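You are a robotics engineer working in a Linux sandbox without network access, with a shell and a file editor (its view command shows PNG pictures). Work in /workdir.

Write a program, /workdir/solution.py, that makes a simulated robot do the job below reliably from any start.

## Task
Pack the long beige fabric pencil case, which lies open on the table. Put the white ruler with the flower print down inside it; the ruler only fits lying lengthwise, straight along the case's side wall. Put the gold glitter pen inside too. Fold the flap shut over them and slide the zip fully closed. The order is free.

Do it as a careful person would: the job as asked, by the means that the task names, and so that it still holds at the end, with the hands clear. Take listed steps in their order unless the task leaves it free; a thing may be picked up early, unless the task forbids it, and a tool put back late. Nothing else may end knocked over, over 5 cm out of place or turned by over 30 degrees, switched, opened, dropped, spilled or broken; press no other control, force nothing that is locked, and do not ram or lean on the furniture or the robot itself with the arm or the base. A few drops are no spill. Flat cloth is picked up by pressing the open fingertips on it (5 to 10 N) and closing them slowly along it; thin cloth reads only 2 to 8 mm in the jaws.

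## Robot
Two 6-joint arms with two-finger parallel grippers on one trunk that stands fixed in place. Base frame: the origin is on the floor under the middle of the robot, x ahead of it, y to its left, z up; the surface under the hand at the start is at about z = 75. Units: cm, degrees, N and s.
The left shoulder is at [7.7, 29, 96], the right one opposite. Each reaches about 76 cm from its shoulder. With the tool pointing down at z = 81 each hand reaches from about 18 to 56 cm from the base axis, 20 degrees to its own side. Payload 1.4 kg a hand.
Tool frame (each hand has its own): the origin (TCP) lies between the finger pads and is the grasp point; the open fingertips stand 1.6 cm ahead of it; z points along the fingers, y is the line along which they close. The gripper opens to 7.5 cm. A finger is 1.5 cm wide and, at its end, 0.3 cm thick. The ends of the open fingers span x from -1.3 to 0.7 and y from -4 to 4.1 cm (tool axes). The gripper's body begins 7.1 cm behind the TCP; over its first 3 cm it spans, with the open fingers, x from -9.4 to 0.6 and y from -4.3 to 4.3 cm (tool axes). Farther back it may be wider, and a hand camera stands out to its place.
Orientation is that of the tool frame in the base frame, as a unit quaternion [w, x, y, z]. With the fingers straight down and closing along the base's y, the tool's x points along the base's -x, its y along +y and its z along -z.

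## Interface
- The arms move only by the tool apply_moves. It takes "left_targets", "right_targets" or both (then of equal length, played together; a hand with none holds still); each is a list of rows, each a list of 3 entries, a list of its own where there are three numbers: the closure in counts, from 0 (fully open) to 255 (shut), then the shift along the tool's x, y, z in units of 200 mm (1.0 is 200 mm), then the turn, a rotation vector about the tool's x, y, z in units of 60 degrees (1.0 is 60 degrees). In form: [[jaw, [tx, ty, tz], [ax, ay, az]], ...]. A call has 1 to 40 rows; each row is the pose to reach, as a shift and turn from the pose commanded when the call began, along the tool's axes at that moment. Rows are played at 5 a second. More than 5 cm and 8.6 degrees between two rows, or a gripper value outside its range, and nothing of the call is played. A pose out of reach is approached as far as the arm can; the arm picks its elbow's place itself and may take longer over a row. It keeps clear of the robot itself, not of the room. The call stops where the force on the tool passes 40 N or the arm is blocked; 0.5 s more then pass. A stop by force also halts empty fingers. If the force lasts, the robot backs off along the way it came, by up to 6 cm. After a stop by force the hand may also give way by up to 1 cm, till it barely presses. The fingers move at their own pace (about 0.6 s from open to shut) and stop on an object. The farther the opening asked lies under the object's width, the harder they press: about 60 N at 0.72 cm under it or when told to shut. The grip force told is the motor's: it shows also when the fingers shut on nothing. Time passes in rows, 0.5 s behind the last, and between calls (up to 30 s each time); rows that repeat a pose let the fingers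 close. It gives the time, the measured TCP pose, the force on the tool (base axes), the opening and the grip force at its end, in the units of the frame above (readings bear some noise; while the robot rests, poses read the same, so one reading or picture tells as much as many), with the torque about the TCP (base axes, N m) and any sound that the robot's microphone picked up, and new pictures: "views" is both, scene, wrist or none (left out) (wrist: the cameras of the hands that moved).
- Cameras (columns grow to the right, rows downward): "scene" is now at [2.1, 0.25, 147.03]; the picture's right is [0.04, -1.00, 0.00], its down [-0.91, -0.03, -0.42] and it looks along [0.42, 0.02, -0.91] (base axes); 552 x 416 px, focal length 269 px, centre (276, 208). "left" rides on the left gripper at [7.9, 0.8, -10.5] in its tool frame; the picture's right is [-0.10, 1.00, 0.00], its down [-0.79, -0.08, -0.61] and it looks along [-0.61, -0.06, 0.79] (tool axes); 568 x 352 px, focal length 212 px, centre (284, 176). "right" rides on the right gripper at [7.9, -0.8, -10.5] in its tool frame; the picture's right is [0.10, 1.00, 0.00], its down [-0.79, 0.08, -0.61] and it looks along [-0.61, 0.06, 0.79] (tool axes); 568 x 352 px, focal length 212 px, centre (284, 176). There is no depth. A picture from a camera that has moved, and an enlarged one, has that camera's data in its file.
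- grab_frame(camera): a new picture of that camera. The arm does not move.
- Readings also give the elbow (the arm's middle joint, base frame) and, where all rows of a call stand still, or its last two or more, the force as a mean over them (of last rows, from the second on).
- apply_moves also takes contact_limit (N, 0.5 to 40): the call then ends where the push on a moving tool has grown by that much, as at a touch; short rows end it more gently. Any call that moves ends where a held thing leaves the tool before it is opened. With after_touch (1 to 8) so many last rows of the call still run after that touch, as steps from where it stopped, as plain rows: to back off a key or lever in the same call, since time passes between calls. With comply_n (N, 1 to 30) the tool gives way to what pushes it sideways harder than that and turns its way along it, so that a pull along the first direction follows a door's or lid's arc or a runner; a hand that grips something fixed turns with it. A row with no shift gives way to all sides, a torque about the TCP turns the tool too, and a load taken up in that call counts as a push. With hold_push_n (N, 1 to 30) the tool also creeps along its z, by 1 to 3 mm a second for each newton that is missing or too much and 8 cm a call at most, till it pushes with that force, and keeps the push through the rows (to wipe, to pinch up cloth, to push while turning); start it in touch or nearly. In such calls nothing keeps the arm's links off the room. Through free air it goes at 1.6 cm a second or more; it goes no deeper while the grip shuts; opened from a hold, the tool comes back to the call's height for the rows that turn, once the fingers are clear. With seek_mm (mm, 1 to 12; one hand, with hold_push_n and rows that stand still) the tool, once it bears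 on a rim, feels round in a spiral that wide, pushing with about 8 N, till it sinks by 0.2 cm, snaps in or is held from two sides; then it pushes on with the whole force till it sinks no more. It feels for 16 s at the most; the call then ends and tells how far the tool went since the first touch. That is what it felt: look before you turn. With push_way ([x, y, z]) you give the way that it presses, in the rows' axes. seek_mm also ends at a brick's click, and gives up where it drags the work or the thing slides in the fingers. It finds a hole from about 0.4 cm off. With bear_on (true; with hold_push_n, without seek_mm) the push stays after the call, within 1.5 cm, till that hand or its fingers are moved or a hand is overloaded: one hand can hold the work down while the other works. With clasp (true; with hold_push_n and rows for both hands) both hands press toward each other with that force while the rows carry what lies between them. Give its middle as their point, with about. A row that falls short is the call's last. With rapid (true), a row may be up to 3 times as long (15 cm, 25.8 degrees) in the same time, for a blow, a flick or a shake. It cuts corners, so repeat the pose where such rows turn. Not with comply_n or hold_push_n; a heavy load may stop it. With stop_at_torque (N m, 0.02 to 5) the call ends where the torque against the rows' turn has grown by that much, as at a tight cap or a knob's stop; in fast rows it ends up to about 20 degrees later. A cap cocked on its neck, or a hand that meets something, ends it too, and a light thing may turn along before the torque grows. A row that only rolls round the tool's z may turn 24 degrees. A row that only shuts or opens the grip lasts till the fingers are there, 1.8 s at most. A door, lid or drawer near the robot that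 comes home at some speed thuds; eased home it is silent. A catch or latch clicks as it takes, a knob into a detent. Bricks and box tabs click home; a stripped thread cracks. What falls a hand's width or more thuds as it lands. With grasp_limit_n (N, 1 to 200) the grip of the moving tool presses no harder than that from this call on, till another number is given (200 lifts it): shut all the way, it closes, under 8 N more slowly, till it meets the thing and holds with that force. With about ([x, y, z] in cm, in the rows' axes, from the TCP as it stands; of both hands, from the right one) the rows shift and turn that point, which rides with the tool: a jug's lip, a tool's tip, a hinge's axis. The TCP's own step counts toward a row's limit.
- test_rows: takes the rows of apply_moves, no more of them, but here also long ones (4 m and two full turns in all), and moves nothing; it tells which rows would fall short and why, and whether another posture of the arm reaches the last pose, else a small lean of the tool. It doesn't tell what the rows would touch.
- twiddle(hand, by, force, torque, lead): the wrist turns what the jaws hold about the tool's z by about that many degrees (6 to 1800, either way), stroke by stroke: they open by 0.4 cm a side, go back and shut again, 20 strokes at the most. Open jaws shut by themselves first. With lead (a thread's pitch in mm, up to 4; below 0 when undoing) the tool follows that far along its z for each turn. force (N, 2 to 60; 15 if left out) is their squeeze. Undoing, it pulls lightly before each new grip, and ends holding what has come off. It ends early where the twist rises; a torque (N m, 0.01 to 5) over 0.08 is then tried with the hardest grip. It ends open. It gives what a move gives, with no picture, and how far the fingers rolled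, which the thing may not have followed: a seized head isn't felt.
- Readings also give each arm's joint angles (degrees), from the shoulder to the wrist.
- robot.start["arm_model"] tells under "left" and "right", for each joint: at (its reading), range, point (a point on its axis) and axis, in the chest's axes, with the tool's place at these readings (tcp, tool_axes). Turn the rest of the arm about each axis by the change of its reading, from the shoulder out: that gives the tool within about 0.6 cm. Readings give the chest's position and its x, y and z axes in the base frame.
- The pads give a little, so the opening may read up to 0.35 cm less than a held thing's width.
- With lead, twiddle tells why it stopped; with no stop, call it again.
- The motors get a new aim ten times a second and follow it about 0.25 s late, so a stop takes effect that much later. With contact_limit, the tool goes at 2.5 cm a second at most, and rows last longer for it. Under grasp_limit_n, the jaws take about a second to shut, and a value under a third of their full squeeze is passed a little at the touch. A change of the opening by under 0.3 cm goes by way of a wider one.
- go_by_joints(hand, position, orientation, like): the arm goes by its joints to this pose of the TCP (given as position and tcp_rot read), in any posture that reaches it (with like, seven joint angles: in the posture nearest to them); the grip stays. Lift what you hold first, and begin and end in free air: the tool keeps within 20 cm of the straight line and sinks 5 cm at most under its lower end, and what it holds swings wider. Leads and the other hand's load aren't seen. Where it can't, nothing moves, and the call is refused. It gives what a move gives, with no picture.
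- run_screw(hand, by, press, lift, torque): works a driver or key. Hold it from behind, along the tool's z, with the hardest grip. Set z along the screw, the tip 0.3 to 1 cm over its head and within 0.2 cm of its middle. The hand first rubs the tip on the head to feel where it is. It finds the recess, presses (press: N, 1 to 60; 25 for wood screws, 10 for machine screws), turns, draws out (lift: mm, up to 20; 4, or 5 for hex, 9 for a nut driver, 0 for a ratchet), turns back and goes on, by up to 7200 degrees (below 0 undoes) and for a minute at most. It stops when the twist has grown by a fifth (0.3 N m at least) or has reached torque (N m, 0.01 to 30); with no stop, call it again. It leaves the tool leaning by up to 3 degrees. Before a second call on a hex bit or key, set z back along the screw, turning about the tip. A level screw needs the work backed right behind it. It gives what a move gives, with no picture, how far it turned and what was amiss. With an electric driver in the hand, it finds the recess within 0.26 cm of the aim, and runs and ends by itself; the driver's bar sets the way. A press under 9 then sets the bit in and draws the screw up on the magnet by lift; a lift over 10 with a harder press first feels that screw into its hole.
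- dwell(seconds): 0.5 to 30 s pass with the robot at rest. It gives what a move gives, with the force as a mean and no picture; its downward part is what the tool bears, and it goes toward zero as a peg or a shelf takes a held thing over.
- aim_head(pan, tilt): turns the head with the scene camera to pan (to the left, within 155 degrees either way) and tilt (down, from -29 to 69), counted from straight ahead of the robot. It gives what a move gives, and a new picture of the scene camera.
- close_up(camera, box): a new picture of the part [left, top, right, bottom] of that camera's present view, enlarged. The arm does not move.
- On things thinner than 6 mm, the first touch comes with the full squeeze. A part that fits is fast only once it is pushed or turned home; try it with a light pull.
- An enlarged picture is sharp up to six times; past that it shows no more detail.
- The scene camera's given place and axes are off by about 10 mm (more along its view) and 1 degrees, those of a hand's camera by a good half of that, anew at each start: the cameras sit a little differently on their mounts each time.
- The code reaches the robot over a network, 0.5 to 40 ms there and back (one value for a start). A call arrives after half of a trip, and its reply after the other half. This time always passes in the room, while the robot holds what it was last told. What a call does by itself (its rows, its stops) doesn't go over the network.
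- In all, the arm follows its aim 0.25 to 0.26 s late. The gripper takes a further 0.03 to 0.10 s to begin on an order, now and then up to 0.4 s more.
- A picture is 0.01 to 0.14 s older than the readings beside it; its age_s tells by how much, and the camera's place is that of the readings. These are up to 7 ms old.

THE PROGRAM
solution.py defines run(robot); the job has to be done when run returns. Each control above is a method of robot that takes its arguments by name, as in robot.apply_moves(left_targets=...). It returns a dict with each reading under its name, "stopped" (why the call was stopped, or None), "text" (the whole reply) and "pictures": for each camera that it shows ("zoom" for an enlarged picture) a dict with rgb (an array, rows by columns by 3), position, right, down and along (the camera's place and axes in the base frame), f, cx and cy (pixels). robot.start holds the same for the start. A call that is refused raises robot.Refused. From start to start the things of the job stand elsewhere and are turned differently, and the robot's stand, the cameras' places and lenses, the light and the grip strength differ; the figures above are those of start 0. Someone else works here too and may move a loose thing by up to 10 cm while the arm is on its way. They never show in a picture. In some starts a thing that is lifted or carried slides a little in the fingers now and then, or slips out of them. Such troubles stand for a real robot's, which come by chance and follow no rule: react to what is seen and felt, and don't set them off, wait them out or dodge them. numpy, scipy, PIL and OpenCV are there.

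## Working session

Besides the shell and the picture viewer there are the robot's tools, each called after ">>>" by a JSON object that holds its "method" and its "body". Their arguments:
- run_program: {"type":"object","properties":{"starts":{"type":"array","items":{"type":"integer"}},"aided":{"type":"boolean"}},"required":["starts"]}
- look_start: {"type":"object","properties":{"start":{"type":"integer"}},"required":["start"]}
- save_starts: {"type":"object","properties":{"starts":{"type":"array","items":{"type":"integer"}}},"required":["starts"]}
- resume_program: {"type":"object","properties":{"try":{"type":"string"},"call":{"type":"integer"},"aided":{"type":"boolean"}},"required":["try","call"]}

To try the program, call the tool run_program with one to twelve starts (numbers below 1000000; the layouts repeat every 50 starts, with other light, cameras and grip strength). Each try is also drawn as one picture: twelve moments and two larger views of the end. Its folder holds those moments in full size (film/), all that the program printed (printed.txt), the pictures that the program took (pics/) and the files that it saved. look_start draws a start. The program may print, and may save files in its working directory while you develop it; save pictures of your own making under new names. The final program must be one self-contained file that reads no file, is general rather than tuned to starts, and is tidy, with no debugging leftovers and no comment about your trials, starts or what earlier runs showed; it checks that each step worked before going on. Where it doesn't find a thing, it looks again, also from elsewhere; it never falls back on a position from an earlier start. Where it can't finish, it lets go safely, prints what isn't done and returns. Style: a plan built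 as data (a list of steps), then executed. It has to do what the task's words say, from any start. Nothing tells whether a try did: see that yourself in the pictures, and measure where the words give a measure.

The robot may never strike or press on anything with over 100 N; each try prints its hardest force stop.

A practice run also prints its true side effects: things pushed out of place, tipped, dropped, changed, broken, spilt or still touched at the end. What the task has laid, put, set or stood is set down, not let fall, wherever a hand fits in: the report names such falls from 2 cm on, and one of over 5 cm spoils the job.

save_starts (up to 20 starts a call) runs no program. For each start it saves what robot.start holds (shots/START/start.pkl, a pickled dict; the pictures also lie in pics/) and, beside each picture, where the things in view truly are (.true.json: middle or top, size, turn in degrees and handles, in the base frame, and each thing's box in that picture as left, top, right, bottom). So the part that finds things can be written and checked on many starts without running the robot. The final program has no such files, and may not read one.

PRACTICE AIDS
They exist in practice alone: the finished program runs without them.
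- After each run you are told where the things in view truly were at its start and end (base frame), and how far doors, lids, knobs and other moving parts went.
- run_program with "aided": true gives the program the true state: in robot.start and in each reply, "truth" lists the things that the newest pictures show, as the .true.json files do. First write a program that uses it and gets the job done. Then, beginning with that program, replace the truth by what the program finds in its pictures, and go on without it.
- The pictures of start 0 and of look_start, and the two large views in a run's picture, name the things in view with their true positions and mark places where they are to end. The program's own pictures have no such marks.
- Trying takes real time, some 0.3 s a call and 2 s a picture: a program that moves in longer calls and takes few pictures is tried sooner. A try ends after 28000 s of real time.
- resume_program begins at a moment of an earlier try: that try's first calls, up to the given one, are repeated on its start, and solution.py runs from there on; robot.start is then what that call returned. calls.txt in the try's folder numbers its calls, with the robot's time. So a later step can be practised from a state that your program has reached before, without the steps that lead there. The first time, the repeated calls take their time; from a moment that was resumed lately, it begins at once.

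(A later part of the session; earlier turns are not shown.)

View /workdir/m.png

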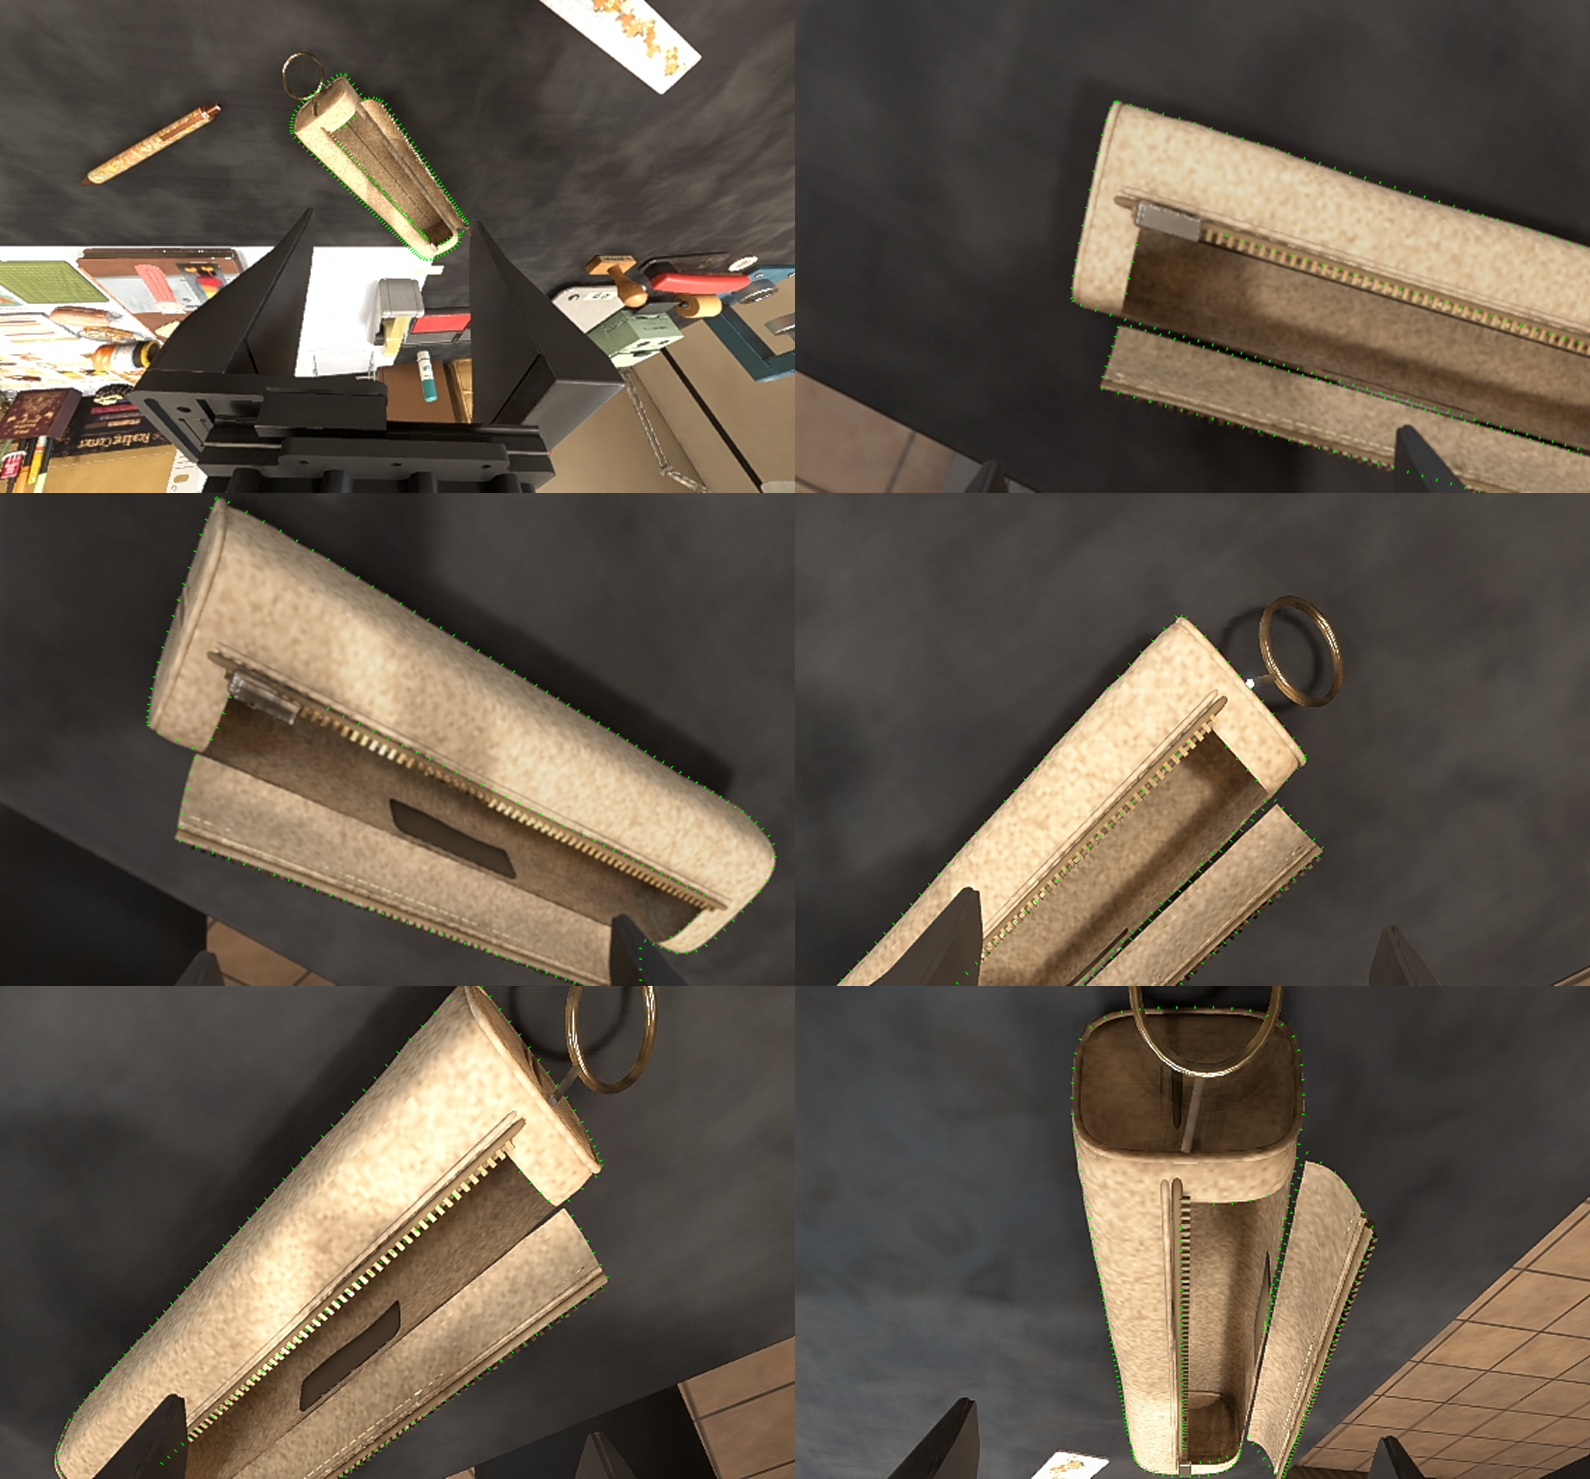

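```bash
cd /workdir; ls; echo; cat src/a_base.py
```

```text
ba.pkl
ba.py
ba2.pkl
ba2.py
dat.py
ev.py
ev2.py
ex1.py
ex2.py
ex3.py
ex4.py
ex5.py
ex6.py
ex7.py
ex8.py
fin.py
fin2.py
fingers.pkl
fr.py
lay.py
laytab.py
lib0.py
m.png
m2.png
mont.py
ov.py
pics
plot.py
reach.py
reach2.py
runs
shots
shp.py
solution.py
src
start0
tab.py
views.pkl

import itertools

import cv2
import numpy as np
from scipy.spatial.transform import Rotation

DESK = 75.0
TIP = 1.6


def shift(x=0.0, y=0.0, z=0.0):
    pose = np.eye(4)
    pose[:3, 3] = x, y, z
    return pose


def turn(x=0.0, y=0.0, z=0.0):
    """The pose turned by this rotation vector, in degrees."""
    pose = np.eye(4)
    pose[:3, :3] = cv2.Rodrigues(np.radians([float(x), float(y), float(z)]))[0]
    return pose


def frame(position, axes):
    pose = shift(*position)
    pose[:3, :3] = axes
    return pose


def carry(pose, points):
    return np.asarray(points, float) @ pose[:3, :3].T + pose[:3, 3]


def rotation_vector(pose):
    return Rotation.from_matrix(pose[:3, :3]).as_rotvec(degrees=True)


inv = np.linalg.inv
norm = np.linalg.norm


def apart(a, b):
    """Distance and angle between two poses."""
    return norm(a[:3, 3] - b[:3, 3]), norm(rotation_vector(inv(a) @ b))


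SIDES = {'left': 1, 'right': -1}
UPPER_ARM, FOREARM, ELBOW_BEND, WRIST_LINK = 26.4, 25.22, 13.76, 7.4
WRIST = np.array([-4.4, 0.0, -16.63])
UP = np.array([0.0, 0.0, 1.0])


def arm_root(side):
    return np.array([6.0, 30.0 * SIDES[side], 96.0])


def solve(side, pose):
    """Joint angles (heading, shoulder, elbow, pitch, yaw, roll) and the room left to their limits."""
    wrist = carry(pose, WRIST) - arm_root(side)
    heading = np.arctan2(wrist[1], wrist[0])
    out = np.array([np.cos(heading), np.sin(heading), 0.0])
    x, y, z = pose[:3, :3].T
    yaw = np.arcsin(np.clip(z[1] * out[0] - z[0] * out[1], -1, 1))
    slope = np.arctan2(z @ out, z[2]) % (2 * np.pi)
    far, high = wrist @ out - 2 - WRIST_LINK * np.sin(slope), wrist[2] - WRIST_LINK * np.cos(slope)
    span = np.hypot(far, high)
    bend = np.arccos(np.clip((span ** 2 - UPPER_ARM ** 2 - FOREARM ** 2) / (2 * UPPER_ARM * FOREARM), -1, 1))
    shoulder = np.arctan2(far, high) - np.arctan2(FOREARM * np.sin(bend), UPPER_ARM + FOREARM * np.cos(bend))
    elbow = bend + np.radians(ELBOW_BEND)
    across = out * np.cos(slope) - UP * np.sin(slope)
    q = np.degrees([heading, shoulder, elbow, slope - shoulder - elbow, yaw, np.arctan2(y @ across, x @ across)])
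    return q, min(5 * (UPPER_ARM + FOREARM - span), 165 - q[2], 88 - abs(q[3]), 88 - abs(q[4]), 118 - abs(q[5]))


def place(side, q):
    """The tool's pose at these joint angles."""
    heading, shoulder, elbow, pitch, yaw, roll = q
    pose = shift(*arm_root(side)) @ turn(z=heading) @ shift(x=2) @ turn(y=shoulder) @ shift(z=UPPER_ARM)
    pose = pose @ turn(y=elbow - ELBOW_BEND) @ shift(z=FOREARM) @ turn(y=pitch + ELBOW_BEND) @ shift(z=WRIST_LINK)
    return pose @ turn(x=-yaw) @ turn(z=-roll) @ shift(*-WRIST)


DOWN = turn(y=180)


class Arm:
    """One arm. Its poses are true ones: the readings plus the error that the hand's camera last showed."""

    PLAY = np.array([0.22, 0.56, 0.40, 0.22, 0.27, 0.26])

    def __init__(self, robot, side):
        self.robot, self.side = robot, side
        self.reply = robot.start
        self.offset, self.lean = np.zeros(3), np.eye(3)
        self.jaw = 0
        self.forget_command()

    def forget_command(self):
        self.command = self.read
        self.goal = self.pose
        self.slack, self.drift = np.zeros(6), np.zeros(6)

    @property
    def read(self):
        w, x, y, z = self.reply[self.side + '_tcp_rot']
        return frame(self.reply[self.side + '_position'], Rotation.from_quat([x, y, z, w]).as_matrix())

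    @property
    def pose(self):
        read = self.read
        return frame(read[:3, 3] + self.offset, self.lean @ read[:3, :3])

    @property
    def gap(self):
        return self.reply[self.side + '_finger_gap']

    def joints(self, pose):
        return solve(self.side, frame(pose[:3, 3] - self.offset, self.lean.T @ pose[:3, :3]))[0]

    def send(self, commands, **options):
        """Plays the commanded poses as rows. False where the robot cut the call short."""
        for first in range(0, len(commands), 40):
            part = commands[first:first + 40]
            steps = [inv(self.command) @ pose for pose in part]
            rows = [[self.jaw, (step[:3, 3] / 20).tolist(), (rotation_vector(step) / 60).tolist()] for step in steps]
            self.reply = self.robot.apply_moves(**{self.side + '_targets': rows}, **options)
            self.command = part[-1]
            if self.reply['stopped'] or 'out of reach' in self.reply['text']:
                self.forget_command()
                return False
        return True

    def follow(self, path, free=True, **options):
        """Follows the poses, leading each joint by its friction. In free air it learns what lag is left."""
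        start = q = solve(self.side, self.read)[0]
        commands, last = [], self.command
        for pose in path:
            before, q = q, self.joints(pose)
            if free or commands or norm(q - before) > 0:
                self.slack = np.clip(self.slack + np.sign(q - before) * np.maximum(abs(q - before) - 0.06, 0) / 0.08, -1, 1)
            command = place(self.side, q + self.PLAY * self.slack + self.drift)
            commands += between(last, command, 4.8, 8.4)
            last = command
        self.goal = path[-1]
        if not self.send(commands, **options):
            return False
        if free:
            now = solve(self.side, self.read)[0]
            self.drift += np.where(abs(self.slack) > 0.9, 0.6, 0.3) * (q - now)
        return True

    def line(self, pose, step=2.0, **options):
        return self.follow(between(self.goal, pose, step, 2.5 * step), **options)

    def settle(self, pose, within=0.12, step=2.0):
        """Goes straight to the pose and corrects until the fingertips are there."""
        done = self.line(pose, step)
        for _ in range(3):
            miss, twist = apart(self.pose @ shift(z=TIP), pose @ shift(z=TIP))
            if not done or (miss < within and twist < 0.5):
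                break
            done = self.follow([pose])
        return done

    def travel(self, pose):
        """A long move: the TCP goes straight while the joints turn evenly."""
        here, q0, q1 = self.pose, solve(self.side, self.pose)[0], solve(self.side, pose)[0]
        count = int(max(apart(here, pose)[0] / 3.5, abs(q1 - q0).max() / 6)) + 1
        path = [frame(here[:3, 3] + t * (pose[:3, 3] - here[:3, 3]), place(self.side, q0 + t * (q1 - q0))[:3, :3])
                for t in np.linspace(0, 1, count + 1)[1:-1]]
        return self.follow(path + [pose])

    def grip(self, gap, force=None, rows=3):
        """Sets the jaws to this opening; a force limits how hard they then press."""
        self.jaw = int(round(255 * (1 - gap / 7.5)))
        self.send([self.command] * rows, **({'grasp_limit_n': force} if force else {}))
        return self.gap


def between(a, b, step, angle):
    """Evenly spaced poses from a (left out) to b."""
    distance, twist = apart(a, b)
    count = int(max(distance / step, twist / angle)) + 1
    vector = rotation_vector(inv(a) @ b)
    return [frame(a[:3, 3] + t * (b[:3, 3] - a[:3, 3]), (a @ turn(*(t * vector)))[:3, :3])
            for t in np.arange(1, count + 1) / count]
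```

```bash
cd /workdir; cat src/b_vision.py
```

```text
from a_base import *
from scipy.ndimage import gaussian_filter


class View:
    """A picture, with the pose of its camera."""

    def __init__(self, picture, pose=None):
        self.rgb = picture['rgb'].astype(np.float32)
        self.f, self.centre = picture['f'], np.array([picture['cx'], picture['cy']]) - 0.5
        axes = np.array([picture['right'], picture['down'], picture['along']]).T
        self.pose = frame(picture['position'], Rotation.from_matrix(axes).as_matrix()) if pose is None else pose
        self.soft = cv2.GaussianBlur(self.rgb, (0, 0), 0.7)
        self.tone = self.soft @ np.float32([1.5, 0.0, -0.5])
        self.clear = np.ones(self.tone.shape, np.uint8)

    def pixels(self, points):
        """Where points given in the camera's frame show."""
        return points[..., :2] / np.maximum(points[..., 2:], 0.5) * self.f + self.centre

    def project(self, points):
        return self.pixels(carry(inv(self.pose), points))

    def hide(self, points, margin=4):
        """Marks what this convex body covers as not to be used."""
        hull = cv2.convexHull(self.project(points).round().astype(np.int32))
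        cv2.fillConvexPoly(self.clear, hull, 0)
        cv2.polylines(self.clear, [hull], True, 0, 2 * margin)

    def sees(self, pixels):
        return sample(self.clear, pixels, cv2.INTER_NEAREST, cv2.BORDER_CONSTANT) > 0

    def likeness(self, shape, pose):
        """How much more each pixel's colour belongs inside the shape's silhouette than around it, from 0 to 1."""
        inside = np.zeros_like(self.clear)
        for body in shape.bodies:
            cv2.fillConvexPoly(inside, cv2.convexHull(self.pixels(carry(pose, body)).round().astype(np.int32)), 1)
        depth = cv2.distanceTransform(inside, cv2.DIST_L2, 3) - cv2.distanceTransform(1 - inside, cv2.DIST_L2, 3)
        red, green, blue = np.log(self.soft + 12).transpose(2, 0, 1)
        colour = np.ravel_multi_index(np.int32([(red + green + blue) * 8 / 3 - 20, (red - blue) * 25 + 14,
                                                (red + blue - 2 * green) * 12 + 6]), (25, 40, 12), mode='clip')
        shares = []
        for zone in (depth > min(2, depth.max() / 3), (depth < -4) & (depth > -28)):
            counts = np.bincount(colour[zone & (self.clear > 0)], minlength=12000).reshape(25, 40, 12)
            shares.append(gaussian_filter(counts / max(counts.sum(), 1), 1.0).ravel() + 2e-5)
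        return cv2.GaussianBlur(np.float32(shares[0] / sum(shares))[colour], (0, 0), 0.8)


def slope(image, pixels, normals, width=1.0):
    """How much the image rises over the width against the normals."""
    along = normals[..., ::-1] * [1.5, -1.5]
    return sum(sample(image, pixels + k * along - width / 2 * normals) - sample(image, pixels + k * along + width / 2 * normals)
               for k in (-1, 0, 1)) / 3


def sample(image, pixels, how=cv2.INTER_LINEAR, border=cv2.BORDER_REPLICATE):
    grid = np.float32(pixels).reshape(len(pixels), -1, 2)
    return cv2.remap(image, grid, None, how, borderMode=border).reshape(np.shape(pixels)[:-1] + image.shape[2:])


def along_chain(view, pose, chain, spacing):
    """Points on a chain of corners, and the normals to its right in the picture."""
    chain = np.asarray(chain, float)
    lengths = np.r_[0, np.cumsum(norm(np.diff(chain, axis=0), axis=1))]
    marks = np.arange(spacing / 2, lengths[-1], spacing)
    points, ahead = (np.stack([np.interp(marks + d, lengths, c) for c in chain.T], 1) for d in (0, 0.01))
    way = view.pixels(carry(pose, ahead)) - view.pixels(carry(pose, points))
    return points, way[:, ::-1] * [1, -1] / np.maximum(norm(way, axis=1, keepdims=True), 1e-9)


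def outline(view, pose, bodies, spacing=0.3):
    """Points on the silhouette of convex bodies, with the outward normals in the picture."""
    corners = [np.float32(view.pixels(carry(pose, body))) for body in bodies]
    orders = [cv2.convexHull(c, returnPoints=False).ravel() for c in corners]
    points, normals = [], []
    for k, (body, order) in enumerate(zip(bodies, orders)):
        p, n = along_chain(view, pose, body[np.r_[order, order[0]]], spacing)
        keep = np.ones(len(p), bool)
        for j in set(range(len(bodies))) - {k}:
            hull = corners[j][orders[j]]
            keep &= [cv2.pointPolygonTest(hull, tuple(u), True) < -1 for u in view.pixels(carry(pose, p)) + 3 * n]
        points.append(p[keep])
        normals.append(n[keep])
    return np.vstack(points), np.vstack(normals)


def fit(view, edges, pose_of, spread, reaches, x=None):
    """Moves a model onto the picture's edges, searching as far as the reaches (pixels), one after the other.

    pose_of(x) is the model's pose in the camera's frame, with x about zero within spread. edges(pose) lists its
    edges as (points, normals, strength), where strength(pixels, normals) rates an edge there from 0 to 1.
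    Returns x, whose last entry is how far the edges bleed outward, and the share of the points that lie on one.
    """
    spread = np.r_[spread, 0.6]
    x = np.zeros(len(spread)) if x is None else x
    for reach in reaches:
        pose, steps = pose_of(x[:-1]), np.arange(-reach - 0.5, reach + 0.6, 0.5)
        parts = []
        for points, normals, strength in edges(pose):
            base = view.pixels(carry(pose, points)) + x[-1] * normals
            if len(base):
                profile = strength(base[:, None] + steps[:, None] * normals[:, None], normals[:, None])
                seen = view.sees(base)
                parts.append((points[seen], normals[seen], profile[seen]))
        points, normals, profile = (np.vstack(part) for part in zip(*parts))
        if len(points) < 12:
            return x, 0.0

        def across(x):
            return (view.pixels(carry(pose_of(x[:-1]), points)) * normals).sum(1) + x[-1]

        middle = profile[:, 1:-1]
        peaks = np.where((middle >= profile[:, :-2]) & (middle > profile[:, 2:]), middle, 0)
        rows, best = np.arange(len(points)), (peaks * np.exp(-(steps[1:-1] / reach) ** 2)).argmax(1)
        a, b, c = (profile[rows, best + k] for k in range(3))
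        found = across(x) + steps[best + 1] + np.clip(0.25 * (a - c) / np.minimum(a - 2 * b + c, -1e-6), -0.25, 0.25)
        trust = np.clip(3 * peaks[rows, best] - 0.3, 0, 1)
        jacobian = np.stack([(across(x + 1e-3 * d) - across(x)) / 1e-3 for d in np.eye(len(x))], 1)
        for _ in range(3):
            miss = found - across(x)
            weight = trust / (1 + (miss / (0.3 + 0.3 * reach)) ** 2) / (2 + 0.1 * reach ** 2)
            x = x + np.linalg.solve(jacobian.T * weight @ jacobian + np.diag(spread ** -2.0),
                                    jacobian.T @ (weight * miss) - x / spread ** 2)
    return x, float(np.mean(trust * (abs(found - across(x)) < 1.0 + view.f / 500)))


MOUNTS = {'left': shift(7.925, 0.756, -10.435) @ turn(-28.44, -31.38, 91.77),
          'right': shift(7.906, -0.772, -10.452) @ turn(-30.58, -27.73, 81.12)}
FINGER = np.array([[-4.47, 0, -4.2], [-0.84, 0, 1.21], [-0.05, 0, 1.5], [0.5, 0.15, 1.72], [0.5, 0.32, 1.55],
                   [0.5, 0.81, -1.1], [0.5, 2.2, -4.45]])


def finger(sign, gap):
    """The outline of a finger as its hand's camera sees it, in the tool's frame."""
    return (FINGER + [0, gap / 2, 0]) * [1, sign, 1]


def find_mount(side, pictures):
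    """The camera's place on the hand, from the edges of the open fingers that all these pictures share."""
    views = [View(picture) for picture in pictures]
    logs = [np.log(cv2.GaussianBlur(v.rgb, (0, 0), 0.8) + 15) for v in views]

    def strength(pixels, normals):
        slopes = [norm(sample(log, pixels + 0.5 * normals) - sample(log, pixels - 0.5 * normals), axis=-1) for log in logs]
        return np.mean([s / (s + 0.1) for s in slopes], axis=0)

    def edges(pose):
        return [(*along_chain(views[0], pose, finger(sign, 7.5)[::sign], 0.2), strength) for sign in (1, -1)]

    points, normals = (np.vstack(part) for part in list(zip(*edges(inv(MOUNTS[side]))))[:2])
    shifts = np.array(list(itertools.product(np.arange(-1.2, 1.3, 0.1), np.arange(-1.2, 1.3, 0.1), np.arange(-1.6, 1.7, 0.4))))
    scores = strength(views[0].pixels(carry(inv(MOUNTS[side]), points[::2]) - shifts[:, None]), normals[::2]).mean(1)
    rough = MOUNTS[side] @ shift(*shifts[scores.argmax()])

    def mount(x):
        return rough @ shift(*x[:3]) @ turn(*x[3:6])

    x, quality = fit(views[0], edges, lambda x: inv(mount(x)), [0.5] * 3 + [0.4] * 3, (4, 3, 2, 2, 1.5))
    return mount(x), quality


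def hand_view(picture, tool, mount, gap):
    """A hand camera's picture, with the gripper masked."""
    view = View(picture, tool @ mount)
    for sign in (1, -1):
        view.hide(carry(tool, np.vstack([finger(sign, gap), [0.5, sign * (gap / 2 + 3.0), -6.0], [-4.5, sign * gap / 2, -6.0]])))
    view.clear[int(view.project(carry(tool, [0.6, 0, -5.0]))[1]):] = 0
    return view


def prism(xs, section):
    return np.array([[x, y, z] for x in xs for y, z in section])


def rounded(half_width, half_height, middle, power=2.0, count=20):
    angles = np.linspace(0, 2 * np.pi, count, endpoint=False)
    ring = np.stack([np.cos(angles), np.sin(angles)], 1)
    return ring / (abs(ring) ** power).sum(1, keepdims=True) ** (1 / power) * [half_width, half_height] + [0, middle]


class Shape:
    """Convex bodies whose silhouette is brighter than the desk, and the rims of dark openings in them."""

    def __init__(self, bodies, rims=()):
        self.bodies, self.rims = bodies, rims
        self.points = np.vstack(bodies)


def rough_places(view, shape, guess, span, yaws, count=3, cell=0.2):
    """The best matches of the shape, lying on the desk within span (x, y) of the guess and turned by one of the yaws."""
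    level = DESK + shape.points[:, 2].mean()
    rim = int(15 / cell)
    nx, ny = (int(s / cell) + rim for s in span)
    grid = np.mgrid[-nx:nx + 1, -ny:ny + 1].transpose(1, 2, 0) * cell + guess[:2, 3]
    pixels = view.project(np.dstack([grid, np.full(grid.shape[:2], level)]))
    slopes = np.stack(np.gradient(cv2.GaussianBlur(sample(view.tone, pixels), (0, 0), 1.0)), -1) * view.sees(pixels)[..., None]
    slopes = cv2.GaussianBlur(np.float32(slopes / (norm(slopes, axis=-1, keepdims=True) + 6)), (0, 0), 0.2 / cell)
    eye, maps = view.pose[:3, 3], []

    def on_level(pixels):
        rays = np.c_[(pixels - view.centre) / view.f, np.ones(len(pixels))] @ view.pose[:3, :3].T
        return (eye + rays * (level - eye[2]) / np.minimum(rays[:, 2:], -1e-3))[:, :2]

    for yaw in yaws:
        pose = inv(view.pose) @ guess @ turn(z=yaw)
        points, normals = outline(view, pose, shape.bodies, 0.7)
        pixels = view.pixels(carry(pose, points))
        spots = on_level(pixels)
        tangents = on_level(pixels + 0.1 * normals[:, ::-1] * [1, -1]) - spots
        inward = tangents[:, ::-1] * [1, -1] / np.maximum(norm(tangents, axis=1, keepdims=True), 1e-9)
        inward *= -np.sign((inward * (on_level(pixels + 0.1 * normals) - spots)).sum(1, keepdims=True))
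        cells = np.clip(np.round((spots - guess[:2, 3]) / cell).astype(int) + rim, 0, 2 * rim)
        maps.append(sum(slopes[i:i + 2 * (nx - rim) + 1, j:j + 2 * (ny - rim) + 1] @ np.float32(n)
                        for (i, j), n in zip(cells, inward)) / len(cells))
    maps, places, near = np.array(maps), [], int(1.5 / cell)
    for _ in range(count):
        k, i, j = np.unravel_index(maps.argmax(), maps.shape)
        places.append(shift((i - nx + rim) * cell, (j - ny + rim) * cell) @ guess @ turn(z=yaws[k]))
        maps[np.cos(np.radians(np.subtract(yaws, yaws[k]))) > 0.9, max(i - near, 0):i + near, max(j - near, 0):j + near] = -1
    return places


MODE = {'final': 1, 'rims': 1}
def match(view, shape, pose_of, spread, reach=16):
    """Fits the shape first to where its colours end, then to the sharp edges. Returns x and the quality."""
    def by_colour(pixels, normals):
        return slope(likeness, pixels, normals, 3.0)

    def by_step(pixels, normals):
        step = slope(view.soft, pixels[:, [pixels.shape[1] // 2]], normals, 5.0)
        rise = (slope(view.soft, pixels, normals) * step).sum(-1) / (norm(step, axis=-1) + 1e-3)
        return rise / (abs(rise) + 6) * np.clip(2 * slope(likeness, pixels[:, [pixels.shape[1] // 2]], normals, 6.0) + 0.2, 0, 1)

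    def by_tone(pixels, normals):
        rise = slope(view.tone, pixels, normals, 1.5)
        return rise / (abs(rise) + 25)

    def edges(strength, rims):
        return lambda pose: ([(*outline(view, pose, shape.bodies), strength)]
                             + [(*along_chain(view, pose, rim, 0.2), by_tone) for rim in rims])

    x = np.zeros(len(spread) + 1)
    for reaches in ((reach, reach, 0.7 * reach), (0.7 * reach, reach / 2, 6, 4)):
        likeness = view.likeness(shape, pose_of(x[:-1]))
        x, quality = fit(view, edges(by_colour, ()), pose_of, spread, reaches, x)
    x, quality = fit(view, edges(by_colour, shape.rims if MODE['rims'] else ()), pose_of, spread, (4, 3, 3), x)
    if MODE['final']:
        x, quality = fit(view, edges(by_step, shape.rims if MODE['rims'] else ()), pose_of, spread, (2.5, 2, 2), x)
    return x, quality


def refine(view, shape, guess, pivot, loose, firm=(3.0, 3.0, 6.0)):
    """Fits the shape's place on the desk together with the camera's error, a shift and a turn about the pivot.

    loose and firm are the spreads of the two. Returns the place, the error and the quality of the fit.
    """
    def lying(x):
        return guess @ shift(*x[:2]) @ turn(z=x[2])

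    def error(x):
        return shift(*(pivot + x[3:6])) @ turn(*x[6:9]) @ shift(*-pivot)

    x, quality = match(view, shape, lambda x: inv(error(x) @ view.pose) @ lying(x), [*firm, *loose])
    return lying(x), error(x), quality


def case_shape(L=9.2, a=2.35, b=2.02, n=3.8, e=.97, f0y=-2.65, f0z=3.05, f1y=-3.3, f1z=3.5, f2y=-3.95, f2z=4.9, fx=8.0, sx=8.0, zy=0.05, zz=4.05, rims=True):
    body = np.vstack([prism((-L, L), rounded(a * e, b * e, 2.02, n)), prism((1.5 - L, L - 1.5), rounded(a, b, 2.02, n))])
    flap = prism((-fx, fx), [(f0y, f0z), (f1y, f1z), (f2y, f2z)])
    end = [(-0.4, 4.03), (-1.0, 4.0), (-1.5, 3.9), (-1.9, 3.7)]
    return Shape([body, flap], [prism([-sx], end), prism([sx], end[::-1]), prism((7.5, -6.3), [(zy, zz)])] if rims else [])


RULER = Shape([prism((-8.2, 8.2), [(-1.55, 0), (1.55, 0), (1.55, 0.2), (-1.55, 0.2)])])
PEN = Shape([np.vstack([prism((-6.85, 4.9), rounded(0.55, 0.55, 0.55, count=12)), prism([6.85], rounded(0.12, 0.12, 0.55, count=12))]),
             prism((-7.9, -6.85), rounded(0.3, 0.3, 0.55, count=8))])
```

```bash
cd /workdir; cat dat.py; echo ------; cat ev.py; echo ------; cat ex8.py; echo -----; cat lay.py; head -c 1500 laytab.py
```

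```text
import pickle,glob,sys,numpy as np,cv2
sys.path.insert(0,'/workdir/src')
def data(s): return pickle.load(open(sorted(glob.glob(f'/workdir/runs/0*_start{s}/data.pkl'))[-1],'rb'))
def sheet(ims,cols,out='/workdir/m.png',scale=1,names=None):
    ims=[cv2.resize(np.ascontiguousarray(i),None,fx=scale,fy=scale,interpolation=cv2.INTER_AREA) for i in ims]
    h=max(i.shape[0] for i in ims); w=max(i.shape[1] for i in ims); M=np.zeros(((len(ims)+cols-1)//cols*h,cols*w,3),np.uint8)
    for k,i in enumerate(ims):
        if i.ndim==2: i=np.dstack([i]*3)
        i=i[:,:,::-1].copy()
        if names: cv2.putText(i,str(names[k]),(3,12),0,.42,(0,255,0),1)
        M[k//cols*h:k//cols*h+i.shape[0],k%cols*w:k%cols*w+i.shape[1]]=i
    cv2.imwrite(out,M)
------
from dat import *
from b_vision import *
import b_vision as V, lay, os
np.set_printoptions(precision=2,suppress=True,linewidth=150)
STARTS=(53,70,80,55,61,67,86,94)
def true(s,k):
    c,y=lay.layout(s)[k]; return shift(c[0],c[1],75)@turn(z=y)
def views(kind):
    for s in STARTS:
        D=data(s)
        for side in SIDES:
            m=find_mount(side,[d[2] for d in D if d[1]==side and d[5]>7.4])[0]
            for d in D:
                if d[1]==side and d[0].startswith(kind):
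                    yield s,side,d[0],hand_view(d[2],d[4],m,d[5]),d[4]
def draw(v,shape,T,E=np.eye(4),z=1,col=(0,255,0),im=None):
    pose=inv(E@v.pose)@T; P,n=(np.vstack(p) for p in zip(outline(v,pose,shape.bodies,.4),*[along_chain(v,pose,r,.4) for r in shape.rims])); u=v.pixels(carry(pose,P)); ok=v.sees(u)
    if im is None: im=cv2.resize(v.rgb.astype(np.uint8),None,fx=z,fy=z,interpolation=cv2.INTER_CUBIC)
    for p,k,o in zip((u+.5)*z-.5,n,ok):
        if o and abs(p).max()<5000: cv2.line(im,tuple((p*16).astype(int)),tuple(((p+k*2.5)*16).astype(int)),col,1,cv2.LINE_AA,4)
    return im

def cached(kind):
    f=f'/tmp/views_{kind}.pkl'
    if not os.path.exists(f):
        out=[]
        for s in STARTS:
            D=data(s)
            for side in SIDES:
                m=find_mount(side,[d[2] for d in D if d[1]==side and d[5]>7.4])[0]
                out+=[(s,side,d[0],d[2],d[4],m,d[5]) for d in D if d[1]==side and d[0].startswith(kind)]
        pickle.dump(out,open(f,'wb'))
    for s,side,tag,p,tool,m,gap in pickle.load(open(f,'rb')): yield s,side,tag,hand_view(p,tool,m,gap),tool
from scipy.optimize import least_squares
def jointfit(R,verbose=False):
    res=[]
    for key in sorted({r[:2] for r in R}):
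        rr=[r for r in R if r[:2]==key]; side=key[1]; T0=true(key[0],'case')
        def err(x):
            out=[]
            for s,_,tag,tool,E2,q in rr:
                t=place(side,solve(side,tool)[0]+x[:6]); d=inv(T0@shift(0,-1,4))@turn(z=0)@E2@tool@inv(t)@T0@shift(0,-1,4)
                out.append([*d[:3,3],*rotation_vector(d)])
            return np.array(out)
        r=least_squares(lambda x:np.r_[(err(x)/[.3,.3,.3,1.5,1.5,1]).ravel(),x/3],np.zeros(6),loss='soft_l1')
        if verbose: print(key,r.x,np.median(abs(err(r.x)),0))
        res.append(err(r.x))
    res=np.vstack(res); return res
def evaluate(sh,show=False,verbose=False):
    ims=[];nm=[];R=[]
    for s,side,tag,v,tool in cached('case'):
        T0=true(s,'case'); g=rough_places(v,sh,T0,(3,3),[-6,-3,0,3,6],1)[0]
        T,E,q=refine(v,sh,g,tool[:3,3],[.01,.01,.8,3.5,3.5,.01])
        R.append((s,side,tag,tool,T0@inv(T)@E,q))
        if show: ims.append(draw(v,sh,T,E)[:260,100:470]); nm.append(f'{s}{side[0]} {tag} {q:.2f}')
    res=jointfit(R,verbose)
    print('q',np.percentile([r[5] for r in R],[0,10,50]),'median',np.median(abs(res),0),'p90',np.percentile(abs(res),90,axis=0),'mean',np.median(res,0))
    if show:
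        o=np.argsort([r[5] for r in R])[:20]; sheet([ims[i] for i in o],4,names=[nm[i] for i in o])
    return R
if __name__=='__main__':
    for f,r in((0,0),(1,0),(0,1)):
        V.MODE.update(final=f,rims=r); evaluate(case_shape())
    V.MODE.update(final=1,rims=1); pickle.dump(evaluate(case_shape(),True,True),open('/tmp/R.pkl','wb'))
------
import pickle
from a_base import *
def things(robot):
    T={}
    for c in ('scene','left','right'):
        for t in robot.grab_frame(camera=c)['truth'] if c=='scene' else []:
            if 'top' not in t: T[t['name']]=t
    return T
def best(side,cands):
    return max(cands,key=lambda c:min(min(solve(side,T)[1] for T in c[1]),25)-c[0])[1]
def run(robot):
    A={s:Arm(robot,s) for s in SIDES}; data=[]; errs=[]
    park=lambda s:A[s].travel(shift(20,50*SIDES[s],96)@turn(z=45*SIDES[s])@DOWN)
    for s in SIDES: park(s)
    r=robot.aim_head(pan=0,tilt=62); pic=r['pictures']['scene']
    T={t['name']:t for t in r['truth'] if 'top' not in t}
    data.append(('scene',None,pic,r['truth']))
    cam=frame(pic['position'],np.array([pic['right'],pic['down'],pic['along']]).T)
    for y0 in (20,-20):
        P=carry(inv(cam),[[x,y0+y,75] for x in(18,66) for y in(-26,26)]); u=P[:,:2]/P[:,2:]*pic['f']+[pic['cx'],pic['cy']]
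        z=robot.close_up(camera='scene',box=[int(v) for v in(*u.min(0),*u.max(0))]); data.append(('tile',None,z['pictures']['zoom'],None))
    row=min(LAY,key=lambda l:norm(np.array(l[0][:2])-T['floral ruler']['centre'][:2])+abs(l[0][2]-90-T['floral ruler']['yaw'])/10)
    O={k:shift(x,y,75)@turn(z=a) for k,(x,y,a) in zip(('ruler','case','pen'),row)}
    def shot(s,tag,G,gap):
        a=A[s]
        if solve(s,G)[1]<4: print('skip',tag); return
        a.jaw=int(255*(1-gap/7.5)); ok=a.travel(G); e1=apart(a.pose,G); ok=ok and a.settle(G); e2=apart(a.pose,G)
        r=robot.grab_frame(camera=s); data.append((tag,s,r['pictures'][s],r['truth'],a.read,a.gap))
        errs.append([*e1,*e2]); ok or print('short',tag,s)
    H=lambda x,y,z,flip=0,pitch=0,roll=0: shift(x,y,z)@turn(x=-roll)@turn(z=flip)@turn(y=-pitch)@DOWN@shift(z=-TIP)
    for s,k in(('left','ruler'),('right','pen')):
        if k not in O: continue
        c=best(s,[(p/2,[O[k]@H(0,0,h,f,p)@shift(x=dx) for h,dx in((10,3),(4,1))]) for f in(0,180) for p in(0,10,20)])
        shot(s,k+'_far',c[0],7.5); shot(s,k+'_near',c[1],5); A[s].line(c[0])
        c=best(s,[(abs(p-15)/2+abs(r)/3,[O['case']@H(0,-1,h,f,p,r)@shift(x=dx,y=dy) for h,dx,dy in((12,4,0),(12,4,6),(8,3,0))]) for f in(0,180) for p in(0,15,30) for r in(-20,-12,0,10)])
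        shot(s,'case_open',c[0],7.5); shot(s,'case_side',c[1],0); shot(s,'case_near',c[2],0); A[s].line(c[0])
        rng=np.random.default_rng(0); n=0
        for i in range(200):
            G=shift(*O['case'][:3,3])@shift(z=4)@turn(*rng.uniform(-45,45,2))@turn(z=rng.uniform(0,360))@DOWN@shift(x=5,z=-13)
            if solve(s,G)[1]>10 and G[2,3]>87 and carry(G,[9,0,-10])[2]>88 and n<3: shot(s,'case_any',G,7.5); n+=1
        park(s)
    print(np.mean(errs,0).round(2),np.max(errs,0).round(2))
    pickle.dump(data,open('data.pkl','wb'))
    robot.aim_head(pan=150,tilt=-20)
-----
import json,numpy as np
def layout(s):
    T={}
    for c in ['scene','left','right']:
        for t in json.load(open(f'/workdir/shots/{s%50}/pics/000_{c}.true.json'))['things']:
            if 'top' not in t: T[t['name']]=t
    return {k:(np.array(T[n]['centre']),T[n]['yaw']+d) for k,n,d in [('case','pencil case',0),('ruler','floral ruler',90),('pen','glitter pen',0)]}
LAY=[[[36.7, 27.3, 76.0], [33.3, 1.5, -76.0], [46.1, -27.7, 6.0]], [[39.2, 15.5, -1.0], [43.9, -3.5, -10.0], [39.3, -12.3, 175.0]], [[38.1, 26.3, -88.0], [42.9, 8.8, 60.0], [32.8, -13.0, 117.0]], [[43.5, 9.4, -10.0], [55.0, -5.0, -90.0], [47.1, -6.2, 67.0]], [[29.7, 19.5, 169.0], [41.5, -11.4, 45.0], [35.9, -28.4, 124.0]], [[32.7, 14.5, 235.0], [46.3, -1.4, 157.0], [31.0, -15.2, 76.0]], [[28.5, 6.6, -79.0], [38.9, -4.9, -94.0], [46.1, -28.1, -150.0]], [[46.8, 15.3, 28.0], [38.5, -12.4, -150.0], [43.4, -26.0, -173.0]], [[47.4, 17.9, -8.0], [33.4, -10.2, -98.0], [32.3, -27.9, -99.0]], [[43.4, -2.9, 83.0], [50.1, 3.3, 83.0], [37.2, -30.9, 96.0]], [[32.7, 22.0, 150.0], [39.4, -9.3, -148.0], [29.6, -26.3, -29.0]], [[46.4, 5.0, 34.0], [50.7, -12.4, 174.0], [39.3, -27.2, -152.0]], [[40.7, 25.4, 211.0], [39.6, 2.6, -122.0], [26.3, -6.5,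 88.0]], [[43.3, 26.9, 43.0], [38.6, -5.4, -23.0], [39.1, -22.0, -57.0]], [[33.4, 8.2, 57.0], [46.5, 8.3, -120.0], [49.3, -8.3, -34.0]], [[41.2, 23.9, 266.0], [45.7, 3.6, 91.0], [44.5, -18.4, 27.0]], [[28.5, 24.1, 32.0], [36.2, 6.5, -32.0], [42.1, -9.3, -173.0]], [[32.8, 8.1, 119.0], [48.3, -9.2, 109.0], [40.6, -27.8, 87.0]], [[37.6, 21.3, 11.0], [51.9, -10.2, -86.0], [43.3, -9.3, 91.0]], [[35.9, 26.8, -81.0], [40.1, 5.1, 3.0], [36.1, -23.0, -19.0]], [[48.3, 28.2, 195.0], [47.6, 15.6, 125.0], [42.3, -17.8, -12.0]], [[35.8, 31.1, 96.0], [44.0, 5.8, -52.0], [33.9, -0.4, -96.0]], [[39.8, 26.1, -47.0], [40.5, -1.8, 33.0], [47.4, -16.4, -38.0]], [[39.8, 26.
```

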